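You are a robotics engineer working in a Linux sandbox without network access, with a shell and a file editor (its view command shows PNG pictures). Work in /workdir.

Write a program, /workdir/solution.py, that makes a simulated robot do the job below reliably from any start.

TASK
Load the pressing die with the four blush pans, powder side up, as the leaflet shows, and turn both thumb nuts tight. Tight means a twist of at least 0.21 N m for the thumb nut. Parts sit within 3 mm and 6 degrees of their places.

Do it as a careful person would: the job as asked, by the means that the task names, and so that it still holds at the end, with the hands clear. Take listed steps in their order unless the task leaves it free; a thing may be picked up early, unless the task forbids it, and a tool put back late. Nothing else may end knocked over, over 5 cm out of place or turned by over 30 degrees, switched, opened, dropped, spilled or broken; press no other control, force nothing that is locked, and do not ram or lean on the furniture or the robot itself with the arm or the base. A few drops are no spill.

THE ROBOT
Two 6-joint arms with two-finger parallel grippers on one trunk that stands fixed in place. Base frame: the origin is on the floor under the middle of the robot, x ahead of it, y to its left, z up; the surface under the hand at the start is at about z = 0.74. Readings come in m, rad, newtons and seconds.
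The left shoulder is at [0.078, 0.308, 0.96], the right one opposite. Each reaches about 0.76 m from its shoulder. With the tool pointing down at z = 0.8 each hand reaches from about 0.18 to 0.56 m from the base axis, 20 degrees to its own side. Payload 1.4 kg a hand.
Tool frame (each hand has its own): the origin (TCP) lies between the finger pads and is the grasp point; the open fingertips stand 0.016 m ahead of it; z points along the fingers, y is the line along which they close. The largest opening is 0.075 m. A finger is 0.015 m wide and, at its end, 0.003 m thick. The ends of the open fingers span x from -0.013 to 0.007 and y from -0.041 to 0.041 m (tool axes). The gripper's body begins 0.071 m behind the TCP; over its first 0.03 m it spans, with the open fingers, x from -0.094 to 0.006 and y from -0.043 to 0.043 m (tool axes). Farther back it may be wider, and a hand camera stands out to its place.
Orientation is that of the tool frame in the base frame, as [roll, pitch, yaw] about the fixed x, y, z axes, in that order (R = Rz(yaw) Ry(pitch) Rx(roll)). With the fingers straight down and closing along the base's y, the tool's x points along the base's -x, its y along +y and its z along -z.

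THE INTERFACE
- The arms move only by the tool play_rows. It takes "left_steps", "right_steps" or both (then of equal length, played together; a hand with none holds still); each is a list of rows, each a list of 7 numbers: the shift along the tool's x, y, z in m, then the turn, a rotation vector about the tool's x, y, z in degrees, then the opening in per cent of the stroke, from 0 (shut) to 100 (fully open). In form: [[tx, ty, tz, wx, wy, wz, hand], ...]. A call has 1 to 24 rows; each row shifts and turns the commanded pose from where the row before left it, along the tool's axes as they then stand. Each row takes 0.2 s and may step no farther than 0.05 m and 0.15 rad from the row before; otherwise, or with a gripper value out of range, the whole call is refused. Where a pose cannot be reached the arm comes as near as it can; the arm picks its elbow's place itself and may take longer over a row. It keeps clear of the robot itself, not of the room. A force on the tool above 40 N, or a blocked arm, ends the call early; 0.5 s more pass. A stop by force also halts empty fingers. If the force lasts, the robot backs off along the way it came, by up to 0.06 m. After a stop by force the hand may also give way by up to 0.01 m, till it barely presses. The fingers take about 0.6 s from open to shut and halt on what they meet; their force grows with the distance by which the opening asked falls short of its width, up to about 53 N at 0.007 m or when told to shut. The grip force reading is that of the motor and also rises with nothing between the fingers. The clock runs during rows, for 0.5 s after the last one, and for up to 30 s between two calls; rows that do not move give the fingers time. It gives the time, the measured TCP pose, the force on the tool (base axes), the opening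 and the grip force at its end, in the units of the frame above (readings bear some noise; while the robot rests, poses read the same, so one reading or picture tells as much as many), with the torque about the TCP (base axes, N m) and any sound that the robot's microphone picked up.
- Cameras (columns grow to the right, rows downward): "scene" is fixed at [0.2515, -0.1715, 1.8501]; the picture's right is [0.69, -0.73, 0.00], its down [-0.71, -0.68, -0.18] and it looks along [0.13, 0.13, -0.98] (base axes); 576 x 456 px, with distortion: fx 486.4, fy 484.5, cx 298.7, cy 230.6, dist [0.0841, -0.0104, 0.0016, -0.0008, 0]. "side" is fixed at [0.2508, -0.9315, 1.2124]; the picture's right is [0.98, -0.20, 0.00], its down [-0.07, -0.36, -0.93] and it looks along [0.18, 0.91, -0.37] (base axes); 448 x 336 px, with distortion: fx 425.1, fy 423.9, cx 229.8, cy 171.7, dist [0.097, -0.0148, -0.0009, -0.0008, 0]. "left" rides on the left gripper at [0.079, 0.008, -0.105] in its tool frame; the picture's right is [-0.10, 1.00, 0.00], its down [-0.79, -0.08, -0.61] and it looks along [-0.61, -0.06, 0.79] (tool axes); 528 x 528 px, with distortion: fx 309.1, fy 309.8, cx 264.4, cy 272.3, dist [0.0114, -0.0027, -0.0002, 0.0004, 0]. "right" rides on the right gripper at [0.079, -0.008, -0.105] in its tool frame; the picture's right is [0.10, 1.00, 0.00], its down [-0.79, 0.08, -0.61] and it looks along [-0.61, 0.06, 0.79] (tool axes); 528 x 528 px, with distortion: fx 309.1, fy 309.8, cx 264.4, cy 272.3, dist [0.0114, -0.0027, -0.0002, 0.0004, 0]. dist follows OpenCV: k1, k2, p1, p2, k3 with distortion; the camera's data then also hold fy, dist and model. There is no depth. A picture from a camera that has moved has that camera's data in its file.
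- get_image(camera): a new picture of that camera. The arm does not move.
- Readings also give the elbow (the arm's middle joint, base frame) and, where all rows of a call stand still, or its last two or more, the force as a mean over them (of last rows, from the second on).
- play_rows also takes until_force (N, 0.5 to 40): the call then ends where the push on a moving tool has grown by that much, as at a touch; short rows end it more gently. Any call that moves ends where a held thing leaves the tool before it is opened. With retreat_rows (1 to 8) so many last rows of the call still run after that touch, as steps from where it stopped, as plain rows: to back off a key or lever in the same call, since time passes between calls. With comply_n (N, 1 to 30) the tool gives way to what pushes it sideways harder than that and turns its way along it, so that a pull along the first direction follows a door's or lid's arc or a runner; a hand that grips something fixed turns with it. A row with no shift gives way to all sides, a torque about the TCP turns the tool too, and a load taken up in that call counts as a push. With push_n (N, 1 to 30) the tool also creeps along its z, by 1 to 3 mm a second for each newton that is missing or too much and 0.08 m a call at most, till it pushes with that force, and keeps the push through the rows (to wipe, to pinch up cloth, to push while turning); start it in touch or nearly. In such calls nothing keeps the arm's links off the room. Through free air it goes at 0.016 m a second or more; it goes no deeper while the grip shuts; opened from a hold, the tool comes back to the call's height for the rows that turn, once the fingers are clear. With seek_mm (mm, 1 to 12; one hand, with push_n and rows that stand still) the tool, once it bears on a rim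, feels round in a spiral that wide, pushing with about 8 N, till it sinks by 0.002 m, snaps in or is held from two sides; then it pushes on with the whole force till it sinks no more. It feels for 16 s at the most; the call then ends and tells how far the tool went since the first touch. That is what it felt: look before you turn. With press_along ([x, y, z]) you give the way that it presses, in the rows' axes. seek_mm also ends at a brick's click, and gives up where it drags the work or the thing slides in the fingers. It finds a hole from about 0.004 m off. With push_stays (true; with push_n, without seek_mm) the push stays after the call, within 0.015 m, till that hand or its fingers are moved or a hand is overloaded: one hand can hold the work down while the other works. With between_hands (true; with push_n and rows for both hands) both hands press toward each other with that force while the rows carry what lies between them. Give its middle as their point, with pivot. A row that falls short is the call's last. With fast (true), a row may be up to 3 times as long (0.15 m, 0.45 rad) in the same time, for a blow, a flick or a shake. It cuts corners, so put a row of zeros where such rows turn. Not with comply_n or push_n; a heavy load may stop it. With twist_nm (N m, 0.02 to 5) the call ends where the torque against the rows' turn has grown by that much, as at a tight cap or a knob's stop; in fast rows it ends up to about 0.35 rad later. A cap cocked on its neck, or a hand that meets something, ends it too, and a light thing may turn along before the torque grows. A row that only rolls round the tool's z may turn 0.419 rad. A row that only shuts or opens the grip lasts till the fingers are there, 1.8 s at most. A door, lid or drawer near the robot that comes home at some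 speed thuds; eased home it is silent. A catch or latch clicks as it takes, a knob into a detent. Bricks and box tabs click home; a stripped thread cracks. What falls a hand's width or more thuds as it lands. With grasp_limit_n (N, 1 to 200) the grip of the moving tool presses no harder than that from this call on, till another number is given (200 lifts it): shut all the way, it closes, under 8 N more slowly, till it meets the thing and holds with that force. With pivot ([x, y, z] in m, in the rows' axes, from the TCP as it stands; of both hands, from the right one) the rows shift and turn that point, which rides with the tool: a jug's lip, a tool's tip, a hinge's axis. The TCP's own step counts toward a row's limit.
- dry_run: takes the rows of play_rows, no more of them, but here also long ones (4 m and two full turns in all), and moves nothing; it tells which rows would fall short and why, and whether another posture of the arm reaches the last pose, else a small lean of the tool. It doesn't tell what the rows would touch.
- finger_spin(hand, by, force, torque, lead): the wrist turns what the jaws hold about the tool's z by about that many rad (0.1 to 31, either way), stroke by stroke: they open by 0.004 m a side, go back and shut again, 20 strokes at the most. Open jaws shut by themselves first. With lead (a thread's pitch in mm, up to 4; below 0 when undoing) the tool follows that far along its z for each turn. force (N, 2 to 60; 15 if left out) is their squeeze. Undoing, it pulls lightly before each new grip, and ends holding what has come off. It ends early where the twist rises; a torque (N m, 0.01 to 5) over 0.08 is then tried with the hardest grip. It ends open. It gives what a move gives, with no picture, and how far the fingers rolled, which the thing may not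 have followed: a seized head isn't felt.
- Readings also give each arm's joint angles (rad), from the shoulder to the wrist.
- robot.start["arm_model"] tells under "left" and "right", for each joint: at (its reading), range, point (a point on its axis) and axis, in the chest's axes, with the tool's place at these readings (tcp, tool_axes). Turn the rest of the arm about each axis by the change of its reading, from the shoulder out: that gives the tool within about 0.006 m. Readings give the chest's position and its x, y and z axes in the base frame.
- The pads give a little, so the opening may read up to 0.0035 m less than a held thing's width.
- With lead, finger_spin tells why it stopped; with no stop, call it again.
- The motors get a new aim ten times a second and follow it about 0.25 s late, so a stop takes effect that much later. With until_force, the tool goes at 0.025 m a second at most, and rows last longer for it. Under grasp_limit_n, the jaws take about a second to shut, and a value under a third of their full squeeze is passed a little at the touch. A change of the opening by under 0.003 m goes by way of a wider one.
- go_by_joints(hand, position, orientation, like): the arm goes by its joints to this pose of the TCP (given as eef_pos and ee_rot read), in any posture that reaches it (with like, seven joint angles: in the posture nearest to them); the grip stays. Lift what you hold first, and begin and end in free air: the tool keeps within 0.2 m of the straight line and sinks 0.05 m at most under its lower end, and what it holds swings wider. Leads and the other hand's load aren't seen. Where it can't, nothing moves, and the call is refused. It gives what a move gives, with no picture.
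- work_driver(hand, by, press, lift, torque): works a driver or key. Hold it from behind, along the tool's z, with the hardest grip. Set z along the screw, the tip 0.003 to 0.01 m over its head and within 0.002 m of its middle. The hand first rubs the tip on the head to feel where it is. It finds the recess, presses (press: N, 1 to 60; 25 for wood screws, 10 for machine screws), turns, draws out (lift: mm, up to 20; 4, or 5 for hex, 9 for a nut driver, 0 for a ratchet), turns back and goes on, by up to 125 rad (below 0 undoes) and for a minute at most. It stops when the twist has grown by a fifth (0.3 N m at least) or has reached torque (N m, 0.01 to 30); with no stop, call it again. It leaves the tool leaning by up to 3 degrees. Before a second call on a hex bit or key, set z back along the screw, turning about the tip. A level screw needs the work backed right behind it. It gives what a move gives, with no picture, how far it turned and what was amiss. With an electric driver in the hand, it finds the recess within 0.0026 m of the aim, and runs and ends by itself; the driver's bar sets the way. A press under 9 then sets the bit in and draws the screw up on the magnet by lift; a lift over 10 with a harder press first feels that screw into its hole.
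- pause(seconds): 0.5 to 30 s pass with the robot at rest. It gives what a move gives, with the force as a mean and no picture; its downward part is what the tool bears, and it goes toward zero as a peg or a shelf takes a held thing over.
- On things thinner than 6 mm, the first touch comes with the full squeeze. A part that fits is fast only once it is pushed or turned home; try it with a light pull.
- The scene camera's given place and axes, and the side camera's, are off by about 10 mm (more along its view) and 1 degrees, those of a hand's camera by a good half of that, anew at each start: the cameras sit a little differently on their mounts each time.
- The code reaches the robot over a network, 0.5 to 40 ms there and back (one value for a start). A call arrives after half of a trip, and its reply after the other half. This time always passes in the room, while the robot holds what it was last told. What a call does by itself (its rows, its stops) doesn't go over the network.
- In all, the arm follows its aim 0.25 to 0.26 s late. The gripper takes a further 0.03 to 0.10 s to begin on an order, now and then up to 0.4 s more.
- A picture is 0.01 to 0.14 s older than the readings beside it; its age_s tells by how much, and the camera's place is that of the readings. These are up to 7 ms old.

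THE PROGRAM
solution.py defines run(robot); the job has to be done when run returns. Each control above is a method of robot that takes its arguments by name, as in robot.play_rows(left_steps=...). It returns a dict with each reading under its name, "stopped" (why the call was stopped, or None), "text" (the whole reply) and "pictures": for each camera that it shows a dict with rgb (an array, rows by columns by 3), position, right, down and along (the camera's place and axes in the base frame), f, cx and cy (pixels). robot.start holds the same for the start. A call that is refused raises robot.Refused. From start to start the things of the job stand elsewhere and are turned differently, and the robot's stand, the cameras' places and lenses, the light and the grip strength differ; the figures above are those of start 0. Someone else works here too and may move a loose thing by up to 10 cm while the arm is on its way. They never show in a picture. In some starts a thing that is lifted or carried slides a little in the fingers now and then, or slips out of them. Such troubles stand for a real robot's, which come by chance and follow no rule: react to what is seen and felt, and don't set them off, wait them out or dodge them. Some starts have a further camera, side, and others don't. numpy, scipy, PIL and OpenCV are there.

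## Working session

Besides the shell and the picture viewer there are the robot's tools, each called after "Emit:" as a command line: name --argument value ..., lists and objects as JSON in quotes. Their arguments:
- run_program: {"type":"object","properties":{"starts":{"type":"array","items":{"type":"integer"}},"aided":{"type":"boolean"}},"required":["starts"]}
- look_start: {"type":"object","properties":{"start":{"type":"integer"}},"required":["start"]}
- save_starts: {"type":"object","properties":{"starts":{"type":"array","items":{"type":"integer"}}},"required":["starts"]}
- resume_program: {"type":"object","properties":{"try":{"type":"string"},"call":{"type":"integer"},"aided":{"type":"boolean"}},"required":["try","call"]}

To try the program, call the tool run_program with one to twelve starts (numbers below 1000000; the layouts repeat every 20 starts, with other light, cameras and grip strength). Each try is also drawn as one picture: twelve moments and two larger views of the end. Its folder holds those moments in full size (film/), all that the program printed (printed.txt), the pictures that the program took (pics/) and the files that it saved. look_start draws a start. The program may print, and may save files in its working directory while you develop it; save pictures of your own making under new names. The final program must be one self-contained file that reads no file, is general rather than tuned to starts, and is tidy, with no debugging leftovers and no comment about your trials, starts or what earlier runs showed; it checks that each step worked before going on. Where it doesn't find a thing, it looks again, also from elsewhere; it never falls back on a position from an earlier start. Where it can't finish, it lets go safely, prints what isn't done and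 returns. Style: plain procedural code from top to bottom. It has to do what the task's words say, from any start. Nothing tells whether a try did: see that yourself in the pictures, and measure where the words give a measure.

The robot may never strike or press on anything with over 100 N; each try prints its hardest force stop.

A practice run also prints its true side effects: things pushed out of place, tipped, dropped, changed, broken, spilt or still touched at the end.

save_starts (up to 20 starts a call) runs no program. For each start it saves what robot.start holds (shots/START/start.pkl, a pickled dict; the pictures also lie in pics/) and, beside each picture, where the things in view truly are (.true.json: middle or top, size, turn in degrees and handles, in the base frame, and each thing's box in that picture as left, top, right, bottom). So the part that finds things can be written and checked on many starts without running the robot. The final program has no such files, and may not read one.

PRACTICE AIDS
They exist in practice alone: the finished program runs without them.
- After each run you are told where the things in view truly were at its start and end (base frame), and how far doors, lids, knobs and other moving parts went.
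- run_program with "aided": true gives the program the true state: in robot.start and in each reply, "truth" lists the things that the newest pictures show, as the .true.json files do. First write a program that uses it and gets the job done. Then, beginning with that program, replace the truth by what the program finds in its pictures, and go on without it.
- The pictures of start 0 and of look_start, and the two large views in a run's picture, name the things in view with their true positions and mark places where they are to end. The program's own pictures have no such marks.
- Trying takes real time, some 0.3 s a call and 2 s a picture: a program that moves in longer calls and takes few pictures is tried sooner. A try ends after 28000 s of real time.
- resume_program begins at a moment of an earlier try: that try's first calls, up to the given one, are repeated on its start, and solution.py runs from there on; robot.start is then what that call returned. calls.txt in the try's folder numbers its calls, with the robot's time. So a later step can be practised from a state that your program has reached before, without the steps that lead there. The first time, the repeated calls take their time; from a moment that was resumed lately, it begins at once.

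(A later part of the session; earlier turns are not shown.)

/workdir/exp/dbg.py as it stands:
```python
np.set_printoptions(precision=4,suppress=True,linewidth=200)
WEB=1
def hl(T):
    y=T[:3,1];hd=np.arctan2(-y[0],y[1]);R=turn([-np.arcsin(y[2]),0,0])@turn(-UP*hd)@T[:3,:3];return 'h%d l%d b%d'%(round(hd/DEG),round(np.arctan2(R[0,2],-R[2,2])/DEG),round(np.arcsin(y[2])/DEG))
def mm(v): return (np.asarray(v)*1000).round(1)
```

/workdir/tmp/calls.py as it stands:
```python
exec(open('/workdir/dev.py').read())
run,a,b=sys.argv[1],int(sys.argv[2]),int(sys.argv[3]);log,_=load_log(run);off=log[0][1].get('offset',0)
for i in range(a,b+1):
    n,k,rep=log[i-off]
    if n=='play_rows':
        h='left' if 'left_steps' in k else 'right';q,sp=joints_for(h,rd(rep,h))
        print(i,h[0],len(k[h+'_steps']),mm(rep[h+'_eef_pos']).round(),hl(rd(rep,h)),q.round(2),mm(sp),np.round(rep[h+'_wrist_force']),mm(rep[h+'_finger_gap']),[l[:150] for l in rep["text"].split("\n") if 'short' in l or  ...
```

```bash
cd /workdir && cat src/60_grasp.py src/65_handle.py
```

```text
# ---------------------------------------------------------------- choosing grasps
# A grasp is a dict: "G" is the tool's pose in the thing's own axes as it lies, and "held" once it is gripped;
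# "width" is what lies between the pads, "gap" the opening on the way there.

PAD = np.array([-0.0015, 0.0, 0.011])
TIP_CORNERS = np.array([[0.0051, 0.0, 0.0166], [-0.006, 0.0, 0.0166]])
# How far down a part the fingertips reach, from its middle.
TIP_LEVEL = {"blush pan": -0.001, "brass punch": -0.001, "thrust collar": -0.0028, "thumb nut": -0.005}


def pad_at(point, R):
    return pose(np.array(point) - R @ PAD, R)


def way_up(T):
    """Upward, within the plane between the pads."""
    return unit(UP - T[2, 1] * T[:3, 1])


def round_grasp(kind, heading, lean, short=0.0):
    """Across a round part, this much short of its middle."""
    R = tool_axes(heading, lean)
    end = np.sign(np.cos(lean)) * (abs(np.cos(lean)) > 0.45)
    height = end * (TIP_LEVEL[kind] + min(short, 0.001) - np.min(end * (TIP_CORNERS - PAD) @ R[2]))
    return pad_at([-short * np.cos(heading), -short * np.sin(heading), height], R)


def askew(thing, grasps, skews):
    """The grasps turned about the upright by each of these angles; the thing swivels into line as the fingers shut."""
    turned = []
    for grasp, skew in itertools.product(grasps, skews):
        pad = apply(grasp["held"], PAD)
        G = pose(pad, turn(place(thing)[2, :3] * skew * DEG)) @ shifted(grasp["held"], -pad)
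        turned.append(dict(grasp, G=G, skew=skew, cost=grasp["cost"] + abs(skew) / 8,
                           gap=grasp["width"] + grasp.get("slack", 0.013) + 0.0004 * abs(skew)))
    return turned


def from_nearer_shoulder(thing):
    return min(((place(thing)[:3, 3] - arm_root(hand)) * [1, 1, 0] for hand in HANDS), key=np.linalg.norm)


def round_grasps(thing):
    """A part at arm's length gets a finer choice: also short of its middle, or askew."""
    kind, T, out, grasps = thing["kind"], place(thing), from_nearer_shoulder(thing), []
    far = np.linalg.norm(out) > 0.63
    spin = inverse(T) @ spun_toward(T, out if abs(T[2, 2]) > 0.99 else -UP)
    for lean in range(-180, 180, 2 if far or T[2, 2] < -0.9 else 6):
        for heading in range(0, 360, 15):
            ahead = (T @ spin)[:3, :3] @ tool_axes(heading * DEG, lean * DEG)[:, 2]
            if ahead[2] < -0.5 and (ahead @ unit(out) > 0.4 or not far):
                grasps += [{"held": spin @ round_grasp(kind, heading * DEG, lean * DEG, short), "width": 2 * HALF[kind][0], "like": (lean, short),
                            "cost": min(abs(lean - 15) / 18, 1.8) + 700 * short} for short in ((0.0, 0.002, 0.004) if far else (0.0,))]
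        if kind != "blush pan" and abs(T[2, 2]) < 0.3:
            grasps += [{"held": spin @ pad_at([0, 0, 0], tool_axes(lean * DEG, 0, side * np.pi / 2)), "width": 2 * HALF[kind][2], "like": side,
                        "cost": 2.5} for side in (1, -1)]
    return askew(thing, grasps, (0, -10, 10, -20, 20) if far and abs(T[2, 2]) < 0.95 else (0,))


def plate_grasps(thing):
    """Across the plate's width, near its middle, at arm's length also askew; the thin nest plate also by the web between two pockets."""
    half, thin, grasps = HALF[thing["kind"]], thing["kind"] == "nest plate", []
    for lean, heading in itertools.product([*range(-24, 43, 6), 45], (0, 180)):
        R, awkward = tool_axes(heading * DEG, lean * DEG), abs(lean - 21) / 30 + max(lean - 36, 0) / 15
        tips = -np.min((TIP_CORNERS - PAD) @ R[2])
        if thin and lean >= 0:
            grasps += [{"held": pad_at([0, y, tips + 0.0003 - half[2]], R), "width": 0.0114, "cost": awkward + 20 * abs(y)} for y in (-0.042, 0.0, 0.042)]
        for bank, lift in itertools.product(np.array([-27, -21, -15, -8, 0, 8, 15, 21, 27]) * DEG, (0.001, 0.003, 0.0045, 0.006)):
            R = tool_axes((heading + 90) * DEG, lean * DEG, bank)
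            bite = tips - lift + half[2] * np.cos(bank) - half[0] * abs(np.sin(bank))
            cost = 2 * thin + awkward + 2.3 * abs(bank) + 100 * lift + 500 * max(0.005 - bite, 0)
            grasps += [{"held": pad_at([0, y, 0] + lift * way_up(R), R), "width": 2 * (half[0] * np.cos(bank) + half[2] * abs(np.sin(bank))),
                        "slack": 0.013 - 0.011 * abs(bank), "cost": cost + 25 * abs(y) + (1500 + 8000 * abs(bank)) * y * y}
                       for y in np.array([0, -10, 10, -20, 20, -35, 35, -55, 55, -76, 76]) / 1000 if bite > 0.0028 and lift < half[2]]
    far = np.linalg.norm(from_nearer_shoulder(thing)) > 0.6
    return askew(thing, [dict(grasp, like=k) for k, grasp in enumerate(grasps)], (0, -6, 6, -12, 12, -18, 18) if far else (0,))


def hover(T, share=1.0):
    return shifted(T, share * (0.025 * way_up(T) - 0.022 * T[:3, 2]))


def grip_room(world, T, gap, without, berth=0.007):
    """How much room the open gripper has at a pose; its housing has to keep a wider berth than its fingers."""
    points = gripper_points(round(gap, 3))
    tips = points[:, 2] > -0.02
    return min(room(world, apply(T, points[tips]), without), room(world, apply(T, points[~tips]), without) - berth)


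def strain(arm, poses, margin=0.0):
    """Cost of how near these poses come to the end of the arm's range; None if one comes nearer than the margin."""
    least = 1.0
    for T in poses:
        q, spare = readings_for(arm, T)
        least = min(least, spare)
        if least < margin:
            return None
    return 0.008 / max(least, 0.004) + 400 * max(0.004 - least, 0) + 0.15 * abs(q[5])


def turns_of(kind):
    return [pose(R=turn(UP * yaw)) for yaw in np.arange(0, 360, 10 if kind in SMALL_PARTS else 180) * DEG]


def way_in(world, hand, thing, G, width, seat, margin):
    """Cost and pose of the thing for the best way to put it on its seat as it is held; None if there is none."""
    drop = POST_TOP + BOARD_TOP + 0.015 - seat[2, 3] if SHAPES[thing["kind"]][0]["holes"] else 0.025
    ways = []
    for spin in turns_of(thing["kind"]) if G[2, 2] < -0.6 and -0.73 + 30 * margin < G[2, 0] < 0.1 else ():
        cost = strain(world[hand], [shifted(seat @ spin @ G, UP * drop), seat @ spin @ G], margin - 0.003)
        if cost is not None:
            eye = apply(inverse(place(world["die"])) @ seat @ spin @ G, world["cameras"][hand]["T"][:3, 3])
            rim = apply(inverse(place(world["die"])) @ seat, SHAPES[thing["kind"]][0]["rim"][:, :3])
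            hidden = np.any([hidden_by(post, rim, eye, 0.001) for post in SHAPES["die"][3:]], 0)
            ways.append((cost + 3 * hidden.mean(), seat @ spin))
    beneath = [other for other in world["things"] if other is thing or other["kind"] == "die" or other["parent"] is world["die"] and other["kind"] in PLATES]
    best = None
    for cost, T in sorted(ways, key=lambda way: way[0]):
        if best is None or cost < best[0]:
            free = grip_room(world, T @ G, width + 0.004, beneath)
            lift, gap = (0.0, width - 0.004) if thing["kind"] == "guide plate" else (0.004, width + 0.004)
            if free > margin - 0.001 and grip_room(world, shifted(T @ G, lift * UP), gap, [thing]) > margin:
                cost += 250 * max(0.005 - free, 0)
                best = (cost, T) if best is None or cost < best[0] else best
    return best


def open_places(world, thing):
    """Level, empty places where a thing can be put down to be gripped anew."""
    size = HALF[thing["kind"]][:2] + 0.025 * (thing["kind"] in SMALL_PARTS)
    patch = corners(*[np.linspace(-half, half, 3 + int(half / 0.045) * 4) for half in size], [0])[:, :2]
    found = []
    for x, y, _ in apply(place(world["board"]), corners(np.arange(-0.25, 0.03, 0.02), np.arange(-0.28, 0.29, 0.02), [0])):
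        ground = ground_height(world, patch + [x, y], [thing])
        if np.ptp(ground) < 0.002 and ground[0] < BOARD_TOP + 0.003:
            free = room(world, np.column_stack([patch + [x, y], ground + 0.005]), [thing], floor=False)
            found.append((np.hypot(x - 0.36, y) - 3 * free + (free < 0.005), np.array([x, y, ground[0]])))
    places = []
    for _, point in sorted(found, key=lambda entry: entry[0]):
        if all(np.linalg.norm(point - other) > 0.07 for other in places):
            places.append(point)
    return places[:7]


def way_down(world, hand, thing, G, width, places):
    """Cost and pose of the thing for the best way to put it down: upright if that can be, a plate in line with the die; None if there is none."""
    kind, arm = thing["kind"], world[hand]
    facing = inverse(spun_toward(pose(), np.cross(G[:3, 1], UP) + 1e-3 * G[:3, 2]))
    attitudes = [(0, 0, 3 if kind in SMALL_PARTS else 9)]
    if kind in SMALL_PARTS:
        attitudes += [(0, side * tilt, 3 + tilt / 12) for tilt in (10, 20) for side in (1, -1)]
        attitudes += [(0, 90, 7), (0, -90, 7)] + [(90, 0, 7), (-90, 0, 7)] * (kind != "blush pan") + [(0, 180, 16)]
    for roll, pitch, price in attitudes:
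        R = turn(np.array([roll, pitch, 0]) * DEG) @ facing[:3, :3]
        if R[2] @ G[:3, 2] > -0.55:
            continue
        ways = []
        for (rank, point), yaw in itertools.product(enumerate(places), np.arange(0, 360, 30) * DEG):
            out = point - arm_root(hand)
            T = pose(point - UP * (SURFACE[kind] @ R[2]).min(), turn(UP * (yaw + np.arctan2(out[1], out[0]))) @ R)
            cost = strain(arm, [T @ G, hover(T @ G)]) if np.hypot(*out[:2]) < 0.53 else None
            if cost is not None:
                cost += 4 * abs(T[0, 1]) if kind in PLATES else (abs(R[2, 2]) < 0.5) * (1 + unit(out[:2]) @ T[:2, 2])
                ways.append((price + cost + 0.2 * rank + 2 * thing["times put down"], T))
        for cost, T in sorted(ways, key=lambda way: way[0])[:12]:
            points = apply(T, SURFACE[kind])
            if (grip_room(world, T @ G, width + 0.012, [thing], 0.004) > 0.0002 and room(world, points, [thing], False) > 0.008
                    and np.ptp(ground_height(world, points[:, :2], [thing])) < 0.002):
                return cost, at_rest(world, thing, T)
    return None


def line_of_sight(world, hand, P):
    """Points between the hand's camera, shortly before the pose P, and what it is to grip there."""
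    return np.linspace(apply(hover(P, 0.4), world["cameras"][hand]["T"][:3, 3]), apply(P, PAD), 20)[:16] - 0.004 * UP


def neighbours(world, hand, P, gap, others):
    """How far other parts are from the gripper on its way to the pose P, or from its camera's line of sight."""
    points = np.vstack([apply(hover(P, share), gripper_points(round(gap, 3))) for share in (0, 0.5)] + [line_of_sight(world, hand, P)])
    points = points[points[:, 2] < P[2, 3] + 0.04]
    return np.array([outside(SHAPES[other["kind"]][0], apply(inverse(place(other)), points)).min() for other in others])


def plan_grasp(world, thing, seat):
    """The cheapest grasp that puts the thing on its seat, if it has one, or else brings it to a free place; None if there is none.

    The grasp also names the small parts that are "in the way" and have to go first."""
    T, options, known, places = place(thing), [], {}, None
    others = [other for other in lying_about(world, [thing]) if other["kind"] in SMALL_PARTS and other["parent"] is None
              and apart(T, place(other))[0] < 0.22]
    for grasp, hand in itertools.product(round_grasps(thing) if thing["kind"] in SMALL_PARTS else plate_grasps(thing), HANDS):
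        P = T @ grasp["G"]
        cost = strain(world[hand], [P, hover(P)], -0.0045) if P[2, 2] < -0.5 and joints_for(hand, P)[1] > -0.03 else None
        if cost is not None:
            tried = sum(h == hand and apart(P, F)[0] < 0.01 and apart(P, F)[1] < 0.3 for h, F in world["failed grasps"])
            options.append((grasp["cost"] + cost + 2 * abs(P[2, 1]) + tried + 0.5 * (hand != world["working"]), hand, grasp))
    best = (np.inf, None)
    for direct, (cost, hand, grasp) in itertools.product((True, False)[seat is None:], sorted(options, key=lambda option: option[0])):
        like, P, gap = (direct, hand, grasp["like"]), T @ grasp["G"], grasp["gap"]
        if cost + known.get(like, 0.2 if direct else 3.2 if thing["kind"] in SMALL_PARTS else 9.2) >= best[0]:
            continue
        if grasp["skew"] and thing["kind"] in PLATES and room(world, apply(P @ inverse(grasp["held"]), SURFACE[thing["kind"]]) + 0.008 * UP, [thing]) < 0.005:
            continue
        if min(grip_room(world, P, gap, [thing] + others, 0.002) + 0.0005, grip_room(world, hover(P, 0.5), gap, [thing] + others) - 0.002) < 0:
            continue
        near = neighbours(world, hand, P, gap, others)
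        free = min([*near, room(world, apply(P, gripper_points(round(gap, 3))), [thing] + others, False)])
        cost += 300 * np.clip(0.007 - free, 0, 0.007) + 3 * np.sum(near < 0.001) - 500 * min(grip_room(world, P, gap, [thing] + others), 0)
        cost += 2 * (room(world, line_of_sight(world, hand, P), [thing] + others, False) < 0 and thing["kind"] in SMALL_PARTS)
        if like not in known:
            if direct:
                way = way_in(world, hand, thing, grasp["held"], grasp["width"], seat_pose(world, seat), 0.0005)
            else:
                places = open_places(world, thing) if places is None else places
                way = way_down(world, hand, thing, grasp["held"], grasp["width"], places)
            known[like] = np.inf if way is None else way[0]
        if cost + known[like] < best[0]:
            best = (cost + known[like], {**grasp, "hand": hand, "in the way": [other for other, d in zip(others, near) if d < 0.001]})
            best[1]["cost"] = best[0]  #dbg
    return best[1]


# ---------------------------------------------------------------- picking up and letting go

SQUEEZE = {"blush pan": 30.0}


def other_hand(hand):
    return HANDS[hand == "left"]


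def work_with(world, hand):
    world["working"] = hand
    return park(world, other_hand(hand))


def holding(world, hand):
    arm = world[hand]
    if arm["load"] is not None and arm["gap"] < 0.6 * arm["width"]:
        lose(world, hand)
    return arm["load"] is not None


def lose(world, hand):
    """The hand's load is gone, nobody knows where."""
    arm = world[hand]
    print("The", arm["load"]["kind"], "slipped from the fingers.")
    attach(world, arm["load"], None)
    world["failed grasps"].append((hand, arm["gripped"]))
    arm["load"]["known"], arm["load"] = False, None


def approach(world, thing, seat):
    """Bring a hand over a thing, following it if it lies elsewhere; gives the grasp, or None."""
    grasp = plan_grasp(world, thing, seat)
    for _ in range(4):
        if grasp is None or grasp["in the way"]:
            return grasp
        hand, before = grasp["hand"], place(thing)
        print("pick", thing["kind"], hand, before[:3, 3].round(3), hl(before @ grasp["G"]), "cost %.1f" % grasp["cost"])  #dbg
        work_with(world, hand)
        set_opening(world, hand, max(grasp["gap"], 0.045) if thing["kind"] in SMALL_PARTS else grasp["gap"])
        if not travel(world, hand, hover(before @ grasp["G"])):
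            world["failed grasps"].append((hand, before @ grasp["G"]))
            return None
        shot = look(world, hand, [thing])
        there = review(world, shot, thing)
        take_stock(world, shot)
        if not there:
            world["failed grasps"].append((hand, before @ grasp["G"]))
            return None
        if apart(before, place(thing))[0] < 0.003 and apart(before, place(thing))[1] < 0.06:
            return grasp
        grasp = plan_grasp(world, thing, seat)
        if grasp is not None and grasp["hand"] == hand and np.less(apart(world[hand]["T"], hover(place(thing) @ grasp["G"])), (0.01, 0.2)).all():
            return grasp
    return None


def pick_up(world, thing, grasp):
    """Grip a thing from its hover and lift it a little; False if the hand doesn't hold it then."""
    hand = grasp["hand"]
    arm = world[hand]
    set_opening(world, hand, grasp["gap"])
    float_to(world, hand, hover(place(thing) @ grasp["G"], 0.4))
    shot = look(world, hand, [thing])
    if not measure(world, shot, [thing], (5, 3), 0.45):
        world["failed grasps"].append((hand, place(thing) @ grasp["G"]))
        review(world, shot, thing)
        return False
    T = place(thing) @ grasp["G"]
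    stretched = readings_for(arm, T)[1] < 0.004
    glide(world, hand, T, 0.003 if stretched else 0.005, hold=3 * stretched)
    if not stretched or arm["T"][2, 3] > T[2, 3] + 0.001:
        settle(world, hand, T)
    if apart(arm["T"], T)[0] < 0.009:
        open_to(world, hand, 0.0, grasp_limit_n=SQUEEZE.get(thing["kind"], 200.0))
    print("gripped gap %.1f of %.1f" % (arm["gap"] * 1000, grasp["width"] * 1000), "off", ((arm["T"] - T)[:3, 3] * 1000).round(1), arm["force"])  #dbg
    if not -0.006 < arm["gap"] - grasp["width"] < 0.004:
        world["failed grasps"].append((hand, T))
        open_to(world, hand, grasp["gap"])
        float_to(world, hand, hover(T))
        review(world, look(world, hand, [thing]), thing)
        return False
    attach(world, thing, arm)
    thing["T"] = shifted(thing["T"], [0, -apply(thing["T"] @ grasp["G"], PAD)[1], 0]) @ grasp["G"] @ inverse(grasp["held"])
    loosen(world, thing, 0.5 * SLIDE[thing["kind"]])
    arm.update(load=thing, width=grasp["width"], gripped=T)
    glide(world, hand, shifted(T, 0.012 * UP), 0.004)
    float_to(world, hand, hover(T))
    return see_load(world, hand)


def slips(plate):
    """Poses to which a held plate can slip: along the pads, pitched about them, askew, and rolled flat between them."""
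    T, arm = plate["T"], plate["parent"]
    flat = T @ pose(R=turn([0, -np.arctan(T[1, 2] / T[1, 0]), 0]))
    starts = [T, shifted(flat, [0, -flat[1, 3], 0])] if abs(T[1, 2]) > 0.07 and -0.003 < arm["gap"] - 2 * HALF[plate["kind"]][0] < 0.0004 else [T]
    turns = [(turn([0, pitch, 0]), along) for pitch in np.arange(-30, 31) * 0.015 for along in np.arange(-2, 3) * 0.004]
    turns += [(turn([0, pitch, 0]) @ turn(yaw * T[:3, 2]), 0.0) for pitch in np.arange(-5, 6) * 0.02 for yaw in np.arange(-15, 16) * 0.016]
    return [arm["T"] @ pose(PAD, R) @ shifted(start, along * np.cross([0, 1, 0], T[:3, 2]) - PAD) for start in starts for R, along in turns]


def see_load(world, hand):
    """Measure how the load lies in the fingers, where it may have slid; False if it is gone."""
    load = world[hand]["load"]
    if not holding(world, hand):
        return False
    before = load["T"]  #dbg
    shot, slide_by, slot = look(world, hand), SLIDE[load["kind"]], load["slot"]
    T = best_pose(world, shot, load, place(load), slips(load)) if load["kind"] in PLATES else place(load)
    if not np.allclose(T, place(load)):
        load["T"] = inverse(world[hand]["T"]) @ T
        loosen(world, load, slide_by)
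    off, share = misfit(world, shot, load, place(load), slide_by)
    if share > 0.5 and (off < 3 or load["kind"] in PLATES):
        loosen(world, load, slide_by * np.clip(0.5 * off - 0.3, 0.1, 1))
        measure(world, shot, [load], (5, 3, 2.5), 0.4)
    else:
        P, along_pads = world["P"], adjoint(inverse(load["T"]) @ pose(PAD)) * [0.001, 0, 0.001, 0, 0.06, 0]
        for size in (1.5, 4, 8) if load["kind"] in SMALL_PARTS else (1.5,):
            world["P"] = P.copy()
            world["P"][slot, slot] += np.diag(slide_by ** 2) + size ** 2 * along_pads @ along_pads.T
            if find_again(world, shot, [load], enough=max(0.5, min(share, 0.7) - 0.05)):
                break
        else:
            world["P"] = P
    print(" load off %.1f share %.2f" % (off, share), load["match"], mm(twist_of(load["T"] @ inverse(before))), "gap %.1f" % (world[hand]["gap"] * 1000))  #dbg
    return holding(world, hand)


def let_go(world, hand, more=0.012):
    arm = world[hand]
    if arm["load"] is not None:
        attach(world, arm["load"], None)
        arm["load"] = None
    open_to(world, hand, arm["gap"] + more, grasp_limit_n=200.0)
```

```bash
cd /workdir && ls runs | tail -8 && ls runs/031_start109* && cat show.py | head -60 && ls runs/031_start109*/pics | tail -3 && ls runs/031_start109*/film
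```

```text
029_start91
030_start60
031_start104
031_start109
031_start112
031_start115
031_start116
031_start119
calls.txt
film
film.png
log.pkl
out.txt
pics
printed.txt
solution.py
# show.py run mode idx... ; mode: f full, t top half, c centre crop x2, z centre x4; add r for raw
exec(open('/workdir/dev.py').read())
run,mode=sys.argv[1:3];ims=[]
for a in sys.argv[3:]:
    i,*at=map(int,a.split(','));w,sh=moment(run,i);sc=4 if 'z' in mode else 2 if 'c' in mode else 1
    im=overlay(w,sh,sc,mask=False) if 'r' not in mode else cv2.resize(sh['rgb'].astype('u1'),None,fx=sc,fy=sc,interpolation=cv2.INTER_CUBIC)
    if sc>1:
        u,v=np.array(at)*sc if at else (project(sh['lens'],apply(inverse(sh['camera']['T']),[.005,0,.018]))*sc).astype(int);im=im[max(v-180,0):v+180,max(u-220,0):u+220]
    elif 't' in mode and sh['name']!='scene': im=im[:350]
    if sh['name']!='scene': im=im[::-1,::-1]
    im=np.ascontiguousarray(im);cv2.putText(im,str(i),(3,14),0,.5,(0,255,255));ims.append(im)
save('a',grid(ims,min(3,len(ims))))
767_left.png
769_left.json
769_left.png
00_0s.png
01_44s.png
02_97s.png
03_137s.png
04_195s.png
05_273s.png
06_425s.png
07_592s.png
08_737s.png
09_862s.png
10_1072s.png
11_1247s.png
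```

```bash
cd /workdir && for s in 109 112; do python3 ev.py 031_start$s 0 2000 'pressure bar|seated\? brass' | tail -12; echo; done
```

```text
031_start109 3 found nest 1.79 [548 350 766.] [- - 1.]; 3 found guide 1.76 [546 266 769.] [- - 1.]; 3 found bar 1.61 [647 86 763.] [-  1.]; 3 found tray 1.39 [476 -380 757.] [ - 1.]; 3 found pan 1.79 [622 -75 757.] [ - 1.]; 3 found pan 1.74 [535 -79 757.] [  1.]; 3 found pan 1.69 [258 -192 745.] [ - 1.]; 3 found pan 1.58 [390 -22 745.] [-  1.]; 3 found punch 1.87 [460 -45 765.] [- - 1.]; 3 found punch 1.8 [605 -254 753.] [ - 1.]; 3 found punch 1.57 [708 -199 768.] [-.91 .41 - ]; 3 found punch 1.56 [384 -148 757.] [-.42 .02 .91]; 3 found nut 1.66 [345 88 749.] [  1.]; 3 found nut 1.61 [350 150 749.] [  1.]; 3 found collar 1.48 [339 34 745.] [- - 1.]; 3 found collar 1.48 [472 -218 757.] [- - 1.]; 28 nepl; ok; 60 blpa; 62 blpa; ok; 81 blpa; ok; 103 blpa; ok; 126 blpa; ok; 151 gupl; 163 realign 194 > 174 [ 1.1 -.2 -.8 5.3 .1]; 167 realign 209 > 198 [ -.2 -.2 -3 -3.6 -1.3]; ok; 183 brpu; 208 seated? punch .3 .77 .88; 208 brpu; 228 seated? punch .6 .79 .94; 228 pick punch R [.715 -.188 .757] h2 l44 b0 cost 7.0; 233 review punch .78 [723.2 -189.1 752.5] [-  1.] .25; 233 search punch [.708 -.189 .752 ]; 235 found punch 1.36 [712 -190 753.] [  1.]; 235 brpu; 239 review punch .88 [709.7 -186.7 752.2] [- - 1.] .25; 239 pick punch R [.71 -.187 .752] h25 l44 b0 cost 3.5; 253 load off 1.3 share .32 .920 [3.2 .4 4 16.9 .8 28.5] gap 32.0; 257 load off 1.7 share .46 .859 [1.6 .3 2.2 18.9 11.8 18.4] gap 32.0; 269 seated? punch .6 .81 .84; 269 brpu; 294 seated? punch .4 .85 1.17; 294 pick bar L [.65 .094 .765] h-90 l24 b21 cost 4.3; 310 realign 121 > 114 [ -1.9 - 3.4 4.2 .7]; 324 seated? bar 2.7 .79 .85; ok; 326 thco; ok; 350 thco; ok; 379 thnu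; 382 review nut -.11 [364.6 169.3 748.5] [ - 1.] .16; 382 found nut 1.11 [331 260 749.] [- - 1.]; 384 thnu; 483 thnu; 613 stopped 7 L hand: the torque grew by the amount asked; the comma; 615 tightened .26 .4; 660 tightened .19 .7; 687 tightened .37 .6; 704 tightened .41 .6; 719 tightened .38 .5; 723 The die is loaded; the nuts held .41 and .38 N m.

031_start112 3 found nest 1.81 [551 312 761.] [- - 1.]; 3 found guide 1.75 [546 224 769.] [-  1.]; 3 found bar 1.66 [651 48 762.] [-  1.]; 3 found tray 1.43 [488 -422 757.] [ - 1.]; 3 found pan 1.79 [516 -193 757.] [ - 1.]; 3 found pan 1.78 [458 -183 757.] [  1.]; 3 found pan 1.77 [461 -82 757.] [ - 1.]; 3 found pan 1.72 [688 -225 757.] [ - 1.]; 3 found punch 1.81 [591 -194 765.] [ - 1.]; 3 found punch 1.63 [366 -177 753.] [ - 1.]; 3 found punch 1.59 [384 -44 757.] [-.26 .08 .96]; 3 found punch 1.46 [623 -308 756.] [-.99 .11  ]; 3 found nut 1.76 [678 -171 760.] [  1.]; 3 found nut 1.57 [408 83 761.] [  1.]; 3 found collar 1.63 [321 49 745.] [-  1.]; 3 found collar 1.44 [373 -268 745.] [ - 1.]; 28 nepl; 42 realign 252 > 199 [.1 .5 -1.2 17.7 30.9 -14.1]; ok; 65 blpa; 67 review pan -.09 [480.9 -85.2 757 ] [  1.] .14; 67 found pan 1.79 [506 -138 757.] [ - 1.]; 71 blpa; ok; 94 blpa; ok; 117 blpa; 131 load off 2.6 share .35 .975 [1.9 -7.3 -1.8 13.7 -353.9 -32.1] ga; 131 put down [.299 -.038 .747] [.037 .169 .984] h77 l26 b-1; 133 put down [.686 -.216 .759] [.322 -.003 .946] h6 l18 b2; 141 blpa; ok; 162 blpa; ok; 188 pick guide L [.55 .22 .767] h0 l24 b8 cost 3.5; 216 realign 203 > 183 [ -.3 -.3 -23.9 -13.6 -4.5]; ok; 225 brpu; 227 brpu; 251 seated? punch .9 .91 1.1; 251 brpu; 277 seated? punch 1.5 .92 1.03; 277 brpu; 298 seated? punch .4 .93 .84; 298 pick punch R [.623 -.307 .755] h93 l5 b-15 cost 9.9; 310 put down [.359 -.039 .756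] [-.754 -.656  ] h41 l12 b0; 316 pick punch R [.361 -.042 .756] h42 l49 b0 cost 7.4; 328 put down [.299 -.079 .753 ] [  1.] h-77 l-41 b0; 334 brpu; 360 seated? punch .2 .87 1.12; 360 pick bar L [.651 .041 .765] h-78 l36 b22 cost 6.4; 372 realign 118 > 6 [-.3 2.3 -.6 -.8 14.6 -40.8]; ok; 388 thco; ok; 409 thco; ok; 434 thnu; 524 thnu; 657 stopped 6 R hand: the torque grew by the amount asked; the comma; 663 tightened .21 -.1; 709 tightened .53 -.0; 735 tightened .38 .2; 746 tightened .57 -.3; 759 tightened .54 .2; 764 The die is loaded; the nuts held .57 and .54 N m.
```

```bash
cd /workdir && ls runs/031_start109/pics | grep -E '^(26[0-9]|29[0-9]|25[0-9]).*png' | tr '\n' ' '; echo; ls runs/031_start112/pics | grep -E '^(35[0-9]|36[0-2]).*png' | tr '\n' ' '
```

```text
251_left.png 253_left.png 255_left.png 263_left.png 266_right.png 269_right.png 290_right.png 292_right.png 294_right.png 296_right.png 
351_right.png 357_right.png 359_right.png 361_right.png 
```

```bash
cd /workdir && python3 - <<'E'
import cv2,numpy as np
ims=[]
for p in ['031_start109/pics/269_right','031_start109/pics/290_right','031_start112/pics/357_right','031_start112/pics/361_right']:
    im=cv2.imread('runs/'+p+'.png')[::-1,::-1]
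    ims.append(cv2.resize(im[180:420,140:400],None,fx=2,fy=2,interpolation=cv2.INTER_CUBIC))
cv2.imwrite('tmp/a.png',np.vstack([np.hstack(ims[:2]),np.hstack(ims[2:])]))
E
ls runs/031_start109/pics | grep png | tr '\n' ' ' | cut -c1-2600
```

```text
000_left.png 000_right.png 000_scene.png 000_side.png 004_scene.png 007_right.png 009_right.png 012_right.png 014_right.png 017_right.png 019_right.png 023_left.png 026_left.png 028_left.png 031_left.png 033_left.png 036_left.png 038_left.png 041_left.png 043_left.png 049_left.png 053_left.png 055_left.png 075_left.png 077_left.png 080_left.png 082_left.png 089_left.png 092_left.png 094_left.png 100_left.png 104_right.png 106_right.png 112_right.png 114_right.png 116_right.png 118_right.png 120_right.png 125_right.png 127_right.png 129_right.png 136_right.png 139_right.png 141_right.png 143_right.png 146_right.png 151_right.png 157_left.png 159_left.png 168_left.png 171_left.png 173_left.png 179_left.png 181_left.png 184_left.png 189_left.png 193_left.png 195_left.png 197_left.png 215_left.png 217_left.png 219_left.png 227_left.png 230_left.png 232_left.png 234_left.png 241_left.png 243_left.png 246_left.png 251_left.png 253_left.png 255_left.png 263_left.png 266_right.png 269_right.png 271_right.png 273_right.png 275_right.png 277_right.png 279_right.png 288_right.png 290_right.png 292_right.png 294_right.png 296_right.png 300_right.png 307_right.png 309_right.png 311_right.png 317_right.png 319_right.png 322_right.png 324_right.png 326_right.png 333_right.png 339_left.png 341_left.png 348_left.png 350_left.png 352_left.png 355_left.png 365_left.png 367_left.png 369_left.png 371_left.png 380_left.png 382_left.png 384_left.png 392_left.png 396_right.png 398_right.png 406_right.png 408_right.png 410_right.png 412_right.png 414_right.png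 422_right.png 426_left.png 428_left.png 430_left.png 432_left.png 437_left.png 440_left.png 442_left.png 444_left.png 446_left.png 449_left.png 451_left.png 456_left.png 459_left.png 461_left.png 467_left.png 472_left.png 477_left.png 483_left.png 488_left.png 493_left.png 499_left.png 504_left.png 510_left.png 515_left.png 520_left.png 526_left.png 531_left.png 535_left.png 537_left.png 542_left.png 544_left.png 546_left.png 553_left.png 555_left.png 557_left.png 562_left.png 567_left.png 573_left.png 578_left.png 583_left.png 588_left.png 594_left.png 599_left.png 604_left.png 609_left.png 615_left.png 620_left.png 625_left.png 630_left.png 634_left.png 636_left.png 644_left.png 651_left.png 658_left.png 666_left.png 681_left.png 683_left.png 690_left.png 698_left.png 705_left.png 722_left.png 724_left.png 750_left.png 752_left.png 767_left.png 769_left.png 
```

View /workdir/tmp/a.png

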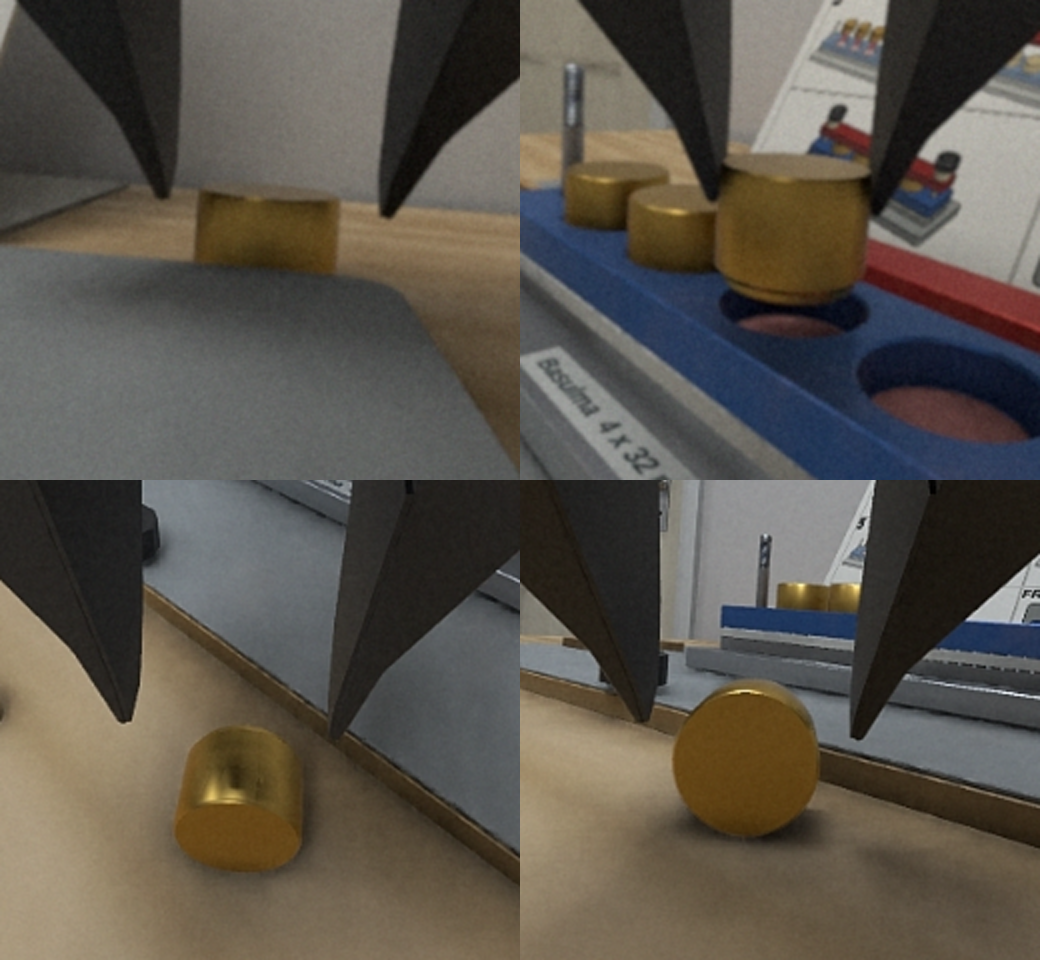

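```bash
cd /workdir && OMP_NUM_THREADS=1 python3 tmp/calls.py 031_start112 343 360 | cut -c1-80 | head -20; ls runs/031_start112/pics | grep -E '^(39[0-9]|40[0-9]|41[0-9]).*png' | tr '\n' ' '
```

```text
343 l 4 [298. -69. 774.] h-62 l34 b-1 [ 0.98  0.59  2.03 -0.07  1.49 -0.08] 193.
344 l 6 [292. -57. 806.] h-62 l34 b-1 [ 0.97  0.46  2.07  0.01  1.49 -0.08] 201.
346 l 16 [541. -15. 834.] h-60 l35 b-2 [ 0.52  0.97  1.04  0.58  1.26 -0.42] 40.
348 l 5 [542. -16. 822.] h-60 l36 b-1 [ 0.52  0.98  1.07  0.54  1.26 -0.42] 43.8
350 l 2 [545. -17. 826.] h-60 l36 b-1 [ 0.52  0.99  1.05  0.55  1.26 -0.42] 41.3
352 l 2 [544. -16. 824.] h-60 l36 b-1 [ 0.52  0.99  1.05  0.55  1.25 -0.43] 41.9
354 l 5 [544. -16. 817.] h-60 l36 b-2 [ 0.52  1.    1.06  0.52  1.25 -0.42] 43.3
355 l 2 [544. -17. 815.] h-60 l36 b-2 [ 0.52  1.    1.07  0.51  1.25 -0.43] 44.1
356 l 2 [544. -17. 811.] h-60 l36 b-2 [ 0.52  1.01  1.07  0.51  1.24 -0.43] 43.8
357 l 4 [546. -17. 812.] h-60 l37 b-2 [ 0.52  1.01  1.06  0.51  1.24 -0.42] 43.1
358 l 4 [548. -19. 824.] h-60 l37 b-2 [ 0.52  1.    1.05  0.53  1.24 -0.42] 41.5
359 l 6 [542.  -7. 856.] h-60 l37 b-2 [ 0.5   0.91  1.09  0.58  1.23 -0.43] 45.5
390_left.png 392_left.png 394_left.png 396_left.png 403_left.png 406_left.png 408_left.png 416_left.png 418_left.png 
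```

```bash
cd /workdir && python3 - <<'E'
import cv2,numpy as np
ims=[]
for p in ['031_start112/pics/390_left','031_start112/pics/403_left']:
    im=cv2.imread('runs/'+p+'.png')[::-1,::-1]
    ims.append(cv2.resize(im[200:440,140:400],None,fx=2,fy=2,interpolation=cv2.INTER_CUBIC))
cv2.imwrite('tmp/a.png',np.hstack(ims[:2]))
E
```

```text
(no output)
```

View /workdir/tmp/a.png

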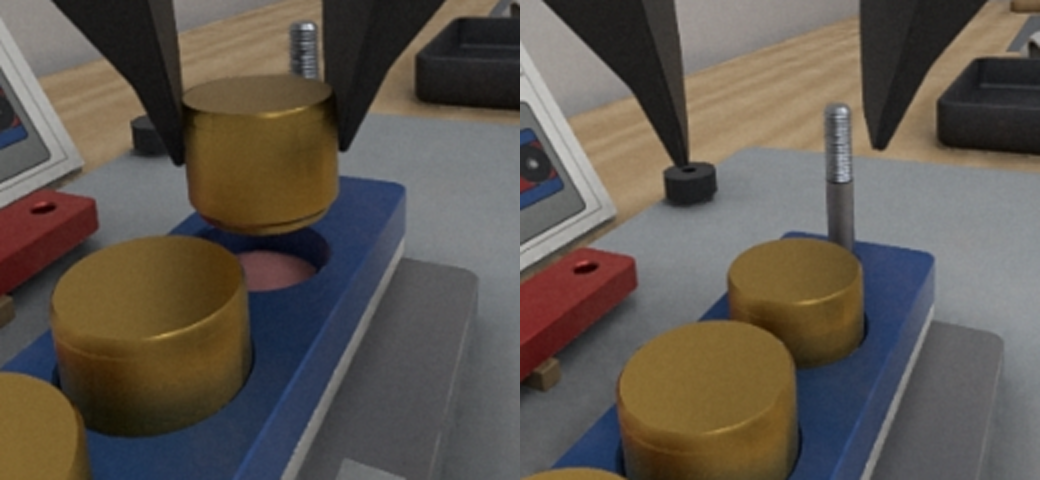

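```bash
cd /workdir && cat out.sh; ./out.sh 031_start115 120 150 'look|nut' | cut -c1-150 | head -70
```

```text
#!/bin/bash
# out.sh run [from] [to] [grep -v -E pattern]
awk -v a=${2:-28} -v b=${3:-99999} '{n=substr($1,2)+0; if((n>=a&&n<=b)||$1!~/^\[/)print}' /workdir/runs/$1/out.txt | grep -v -E "${4:-\] look}" | sed 's/array//g; s/\(\.[0-9][0-9][0-9]\)[0-9]*/\1/g; s/, / /g; s/-0\. /0 /g; s/-0\.\]/0]/g; s/\. / /g; s/\.\]/]/g; s/[()]//g; s/\b0\././g'
[123] gripped gap 30.7 of 32.0 off [-.3 .8 -1 ] [-.12 -.02 .15]
[126] load off 4.1 share .69 .870 [-3.5 .5 1.5 -.8 -5.7 6.9] gap 30.7
[128] load off .6 share .92 .960 [.2 -.2 -.3 1.7 2.9 -3.9] gap 30.7
[130] load off .5 share .99 .993 [0 0 -.1 .3 -2.3 -.4] gap 30.7
[130] line [-.7 .2 9.7] .0
[132] load off .6 share .91 .969 [-.3 .1 .3 -.4 .5 .4] gap 30.7
[132] low 0 1 [1 1.5 5.2] lag [.5 1.1 3 ] [-1 0 1]
[134] load off .2 share .95 .917 [.1 0 -.2 0 -.7 .1] gap 30.7
[134] line [-.9 -.2 7.1] .0
[135] low 1 0 [.2 1.5 4.2] lag [.2 1.5 2.1] [-3 -1 2]
[137] load off .7 share .94 .969 [-.1 0 .1 -.1 -.3 -.1] gap 30.7
[137] low 1 1 [.9 1.4 5.2] lag [.4 1.6 3.3] [0 0 1]
[139] load off .5 share .92 .935 [-.1 0 .1 .6 -2.2 -.5] gap 30.7
[139] low 1 2 [3.1 2.4 5.3] lag [1.8 2.8 2.9] [1 1 2]
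[141] load off .2 share 1.00 .985 [.1 0 -.1 .3 -1.1 -.2] gap 30.7
[141] line [.2 -.6 9.7] .0
[143] load off .5 share .88 .968 [-.1 0 .2 -.4 .5 .3] gap 30.7
[143] low 2 1 [1.1 .6 5.3] lag [.7 .5 2.6] [0 0 1]
[145] load off .2 share .97 .992 [-.2 .1 .3 .1 .6 -.1] gap 30.7
[145] low 2 2 [2.5 2.8 5.2] lag [1.6 2.7 2.7] [-2 -2 1]
[148] load off .5 share .95 .932 [.2 -.1 -.1 .3 -1.1 -.3] gap 30.7
[148] put down [.355 .042 .745 ] [0 0 1] h49 l41 b0
```

```bash
cd /workdir && cat tmp/calls.py && cat dev.py | head -40
```

```text
exec(open('/workdir/dev.py').read())
run,a,b=sys.argv[1],int(sys.argv[2]),int(sys.argv[3]);log,_=load_log(run);off=log[0][1].get('offset',0)
for i in range(a,b+1):
    n,k,rep=log[i-off]
    if n=='play_rows':
        h='left' if 'left_steps' in k else 'right';q,sp=joints_for(h,rd(rep,h))
        print(i,h[0],len(k[h+'_steps']),mm(rep[h+'_eef_pos']).round(),hl(rd(rep,h)),q.round(2),mm(sp),np.round(rep[h+'_wrist_force']),mm(rep[h+'_finger_gap']),[l[:150] for l in rep["text"].split("\n") if 'short' in l or 'reach' in l or 'block' in l])
import time,glob,pickle,sys,os,json
from scipy.optimize import least_squares
for _f in sorted(glob.glob('/workdir/src/*.py')): exec(compile(open(_f).read(),_f,'exec'))
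np.set_printoptions(precision=4,suppress=True,linewidth=200)
def load_log(run):
    return pickle.load(open(f'/workdir/runs/{run}/log.pkl','rb'))
def shots_of(run):
    log,notes=load_log(run);out=[];last=None
    for i,(n,k,rep) in enumerate(log):
        if 'clock' in rep: last=rep
        for c,p in rep['pictures'].items():
            p=dict(p);p['rgb']=cv2.imdecode(p['rgb'],1);out.append(dict(i=i,cam=c,pic=p,rep=last,truth=rep.get('truth')))
    return out
def start_of(i): return pickle.load(open(f'/workdir/shots/{i}/start.pkl','rb'))
def truth_of(i):
    th={}
    for f in glob.glob(f'/workdir/shots/{i}/pics/*.true.json'):
        for t in json.load(open(f))['things']: th[(t['name'],tuple(t['centre']))]=t
    return list(th.values())
def save(n,rgb,sc=1):
    if sc!=1: rgb=cv2.resize(rgb,None,fx=sc,fy=sc,interpolation=cv2.INTER_CUBIC if sc>1 else cv2.INTER_AREA)
    cv2.imwrite(f'/workdir/tmp/{n}.png',np.ascontiguousarray(rgb[...,::-1]) if rgb.ndim==3 else rgb)
def grid(ims,cols):
    H=max(i.shape[0] for i in ims);W=max(i.shape[1] for i in ims)
    M=np.zeros(((len(ims)+cols-1)//cols*H,cols*W,3),np.uint8)
    for k,i in enumerate(ims): M[k//cols*H:k//cols*H+i.shape[0],k%cols*W:k%cols*W+i.shape[1]]=i
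    return M
def rd(rep,h): return pose(rep[h+'_eef_pos'],Rotation.from_euler('xyz',rep[h+'_ee_rot']).as_matrix())

class Fake:
    def __init__(s,st): s.start=st
def overlay(world,shot,sc=2,things=None,mask=True):
    im=cv2.resize(shot['rgb'].astype('u1'),None,fx=sc,fy=sc,interpolation=cv2.INTER_CUBIC);C=place(shot['camera'])
    if mask:
        cs,_=cv2.findContours(cv2.resize((shot['robot']<8).astype('u1'),None,fx=sc,fy=sc),cv2.RETR_LIST,cv2.CHAIN_APPROX_SIMPLE);cv2.drawContours(im,cs,-1,(255,0,255),1)
    for b in things or world['things']+([world[shot['name']]] if shot['name'] in HANDS else []):
        if not b['known'] and b['kind']!='arm': continue
        rows=visible_edges(world,shot,b,place(b))
        col={'blush pan':(0,0,255),'thumb nut':(255,255,0),'thrust collar':(255,0,0)}.get(b['kind'],(0,255,0))
        for u in project(shot['lens'],apply(inverse(C)@place(b),rows[:,:3])): cv2.circle(im,tuple(np.round(((u+.5)*sc-.5)*16).astype(int)),8,col,-1,cv2.LINE_AA,4)
```

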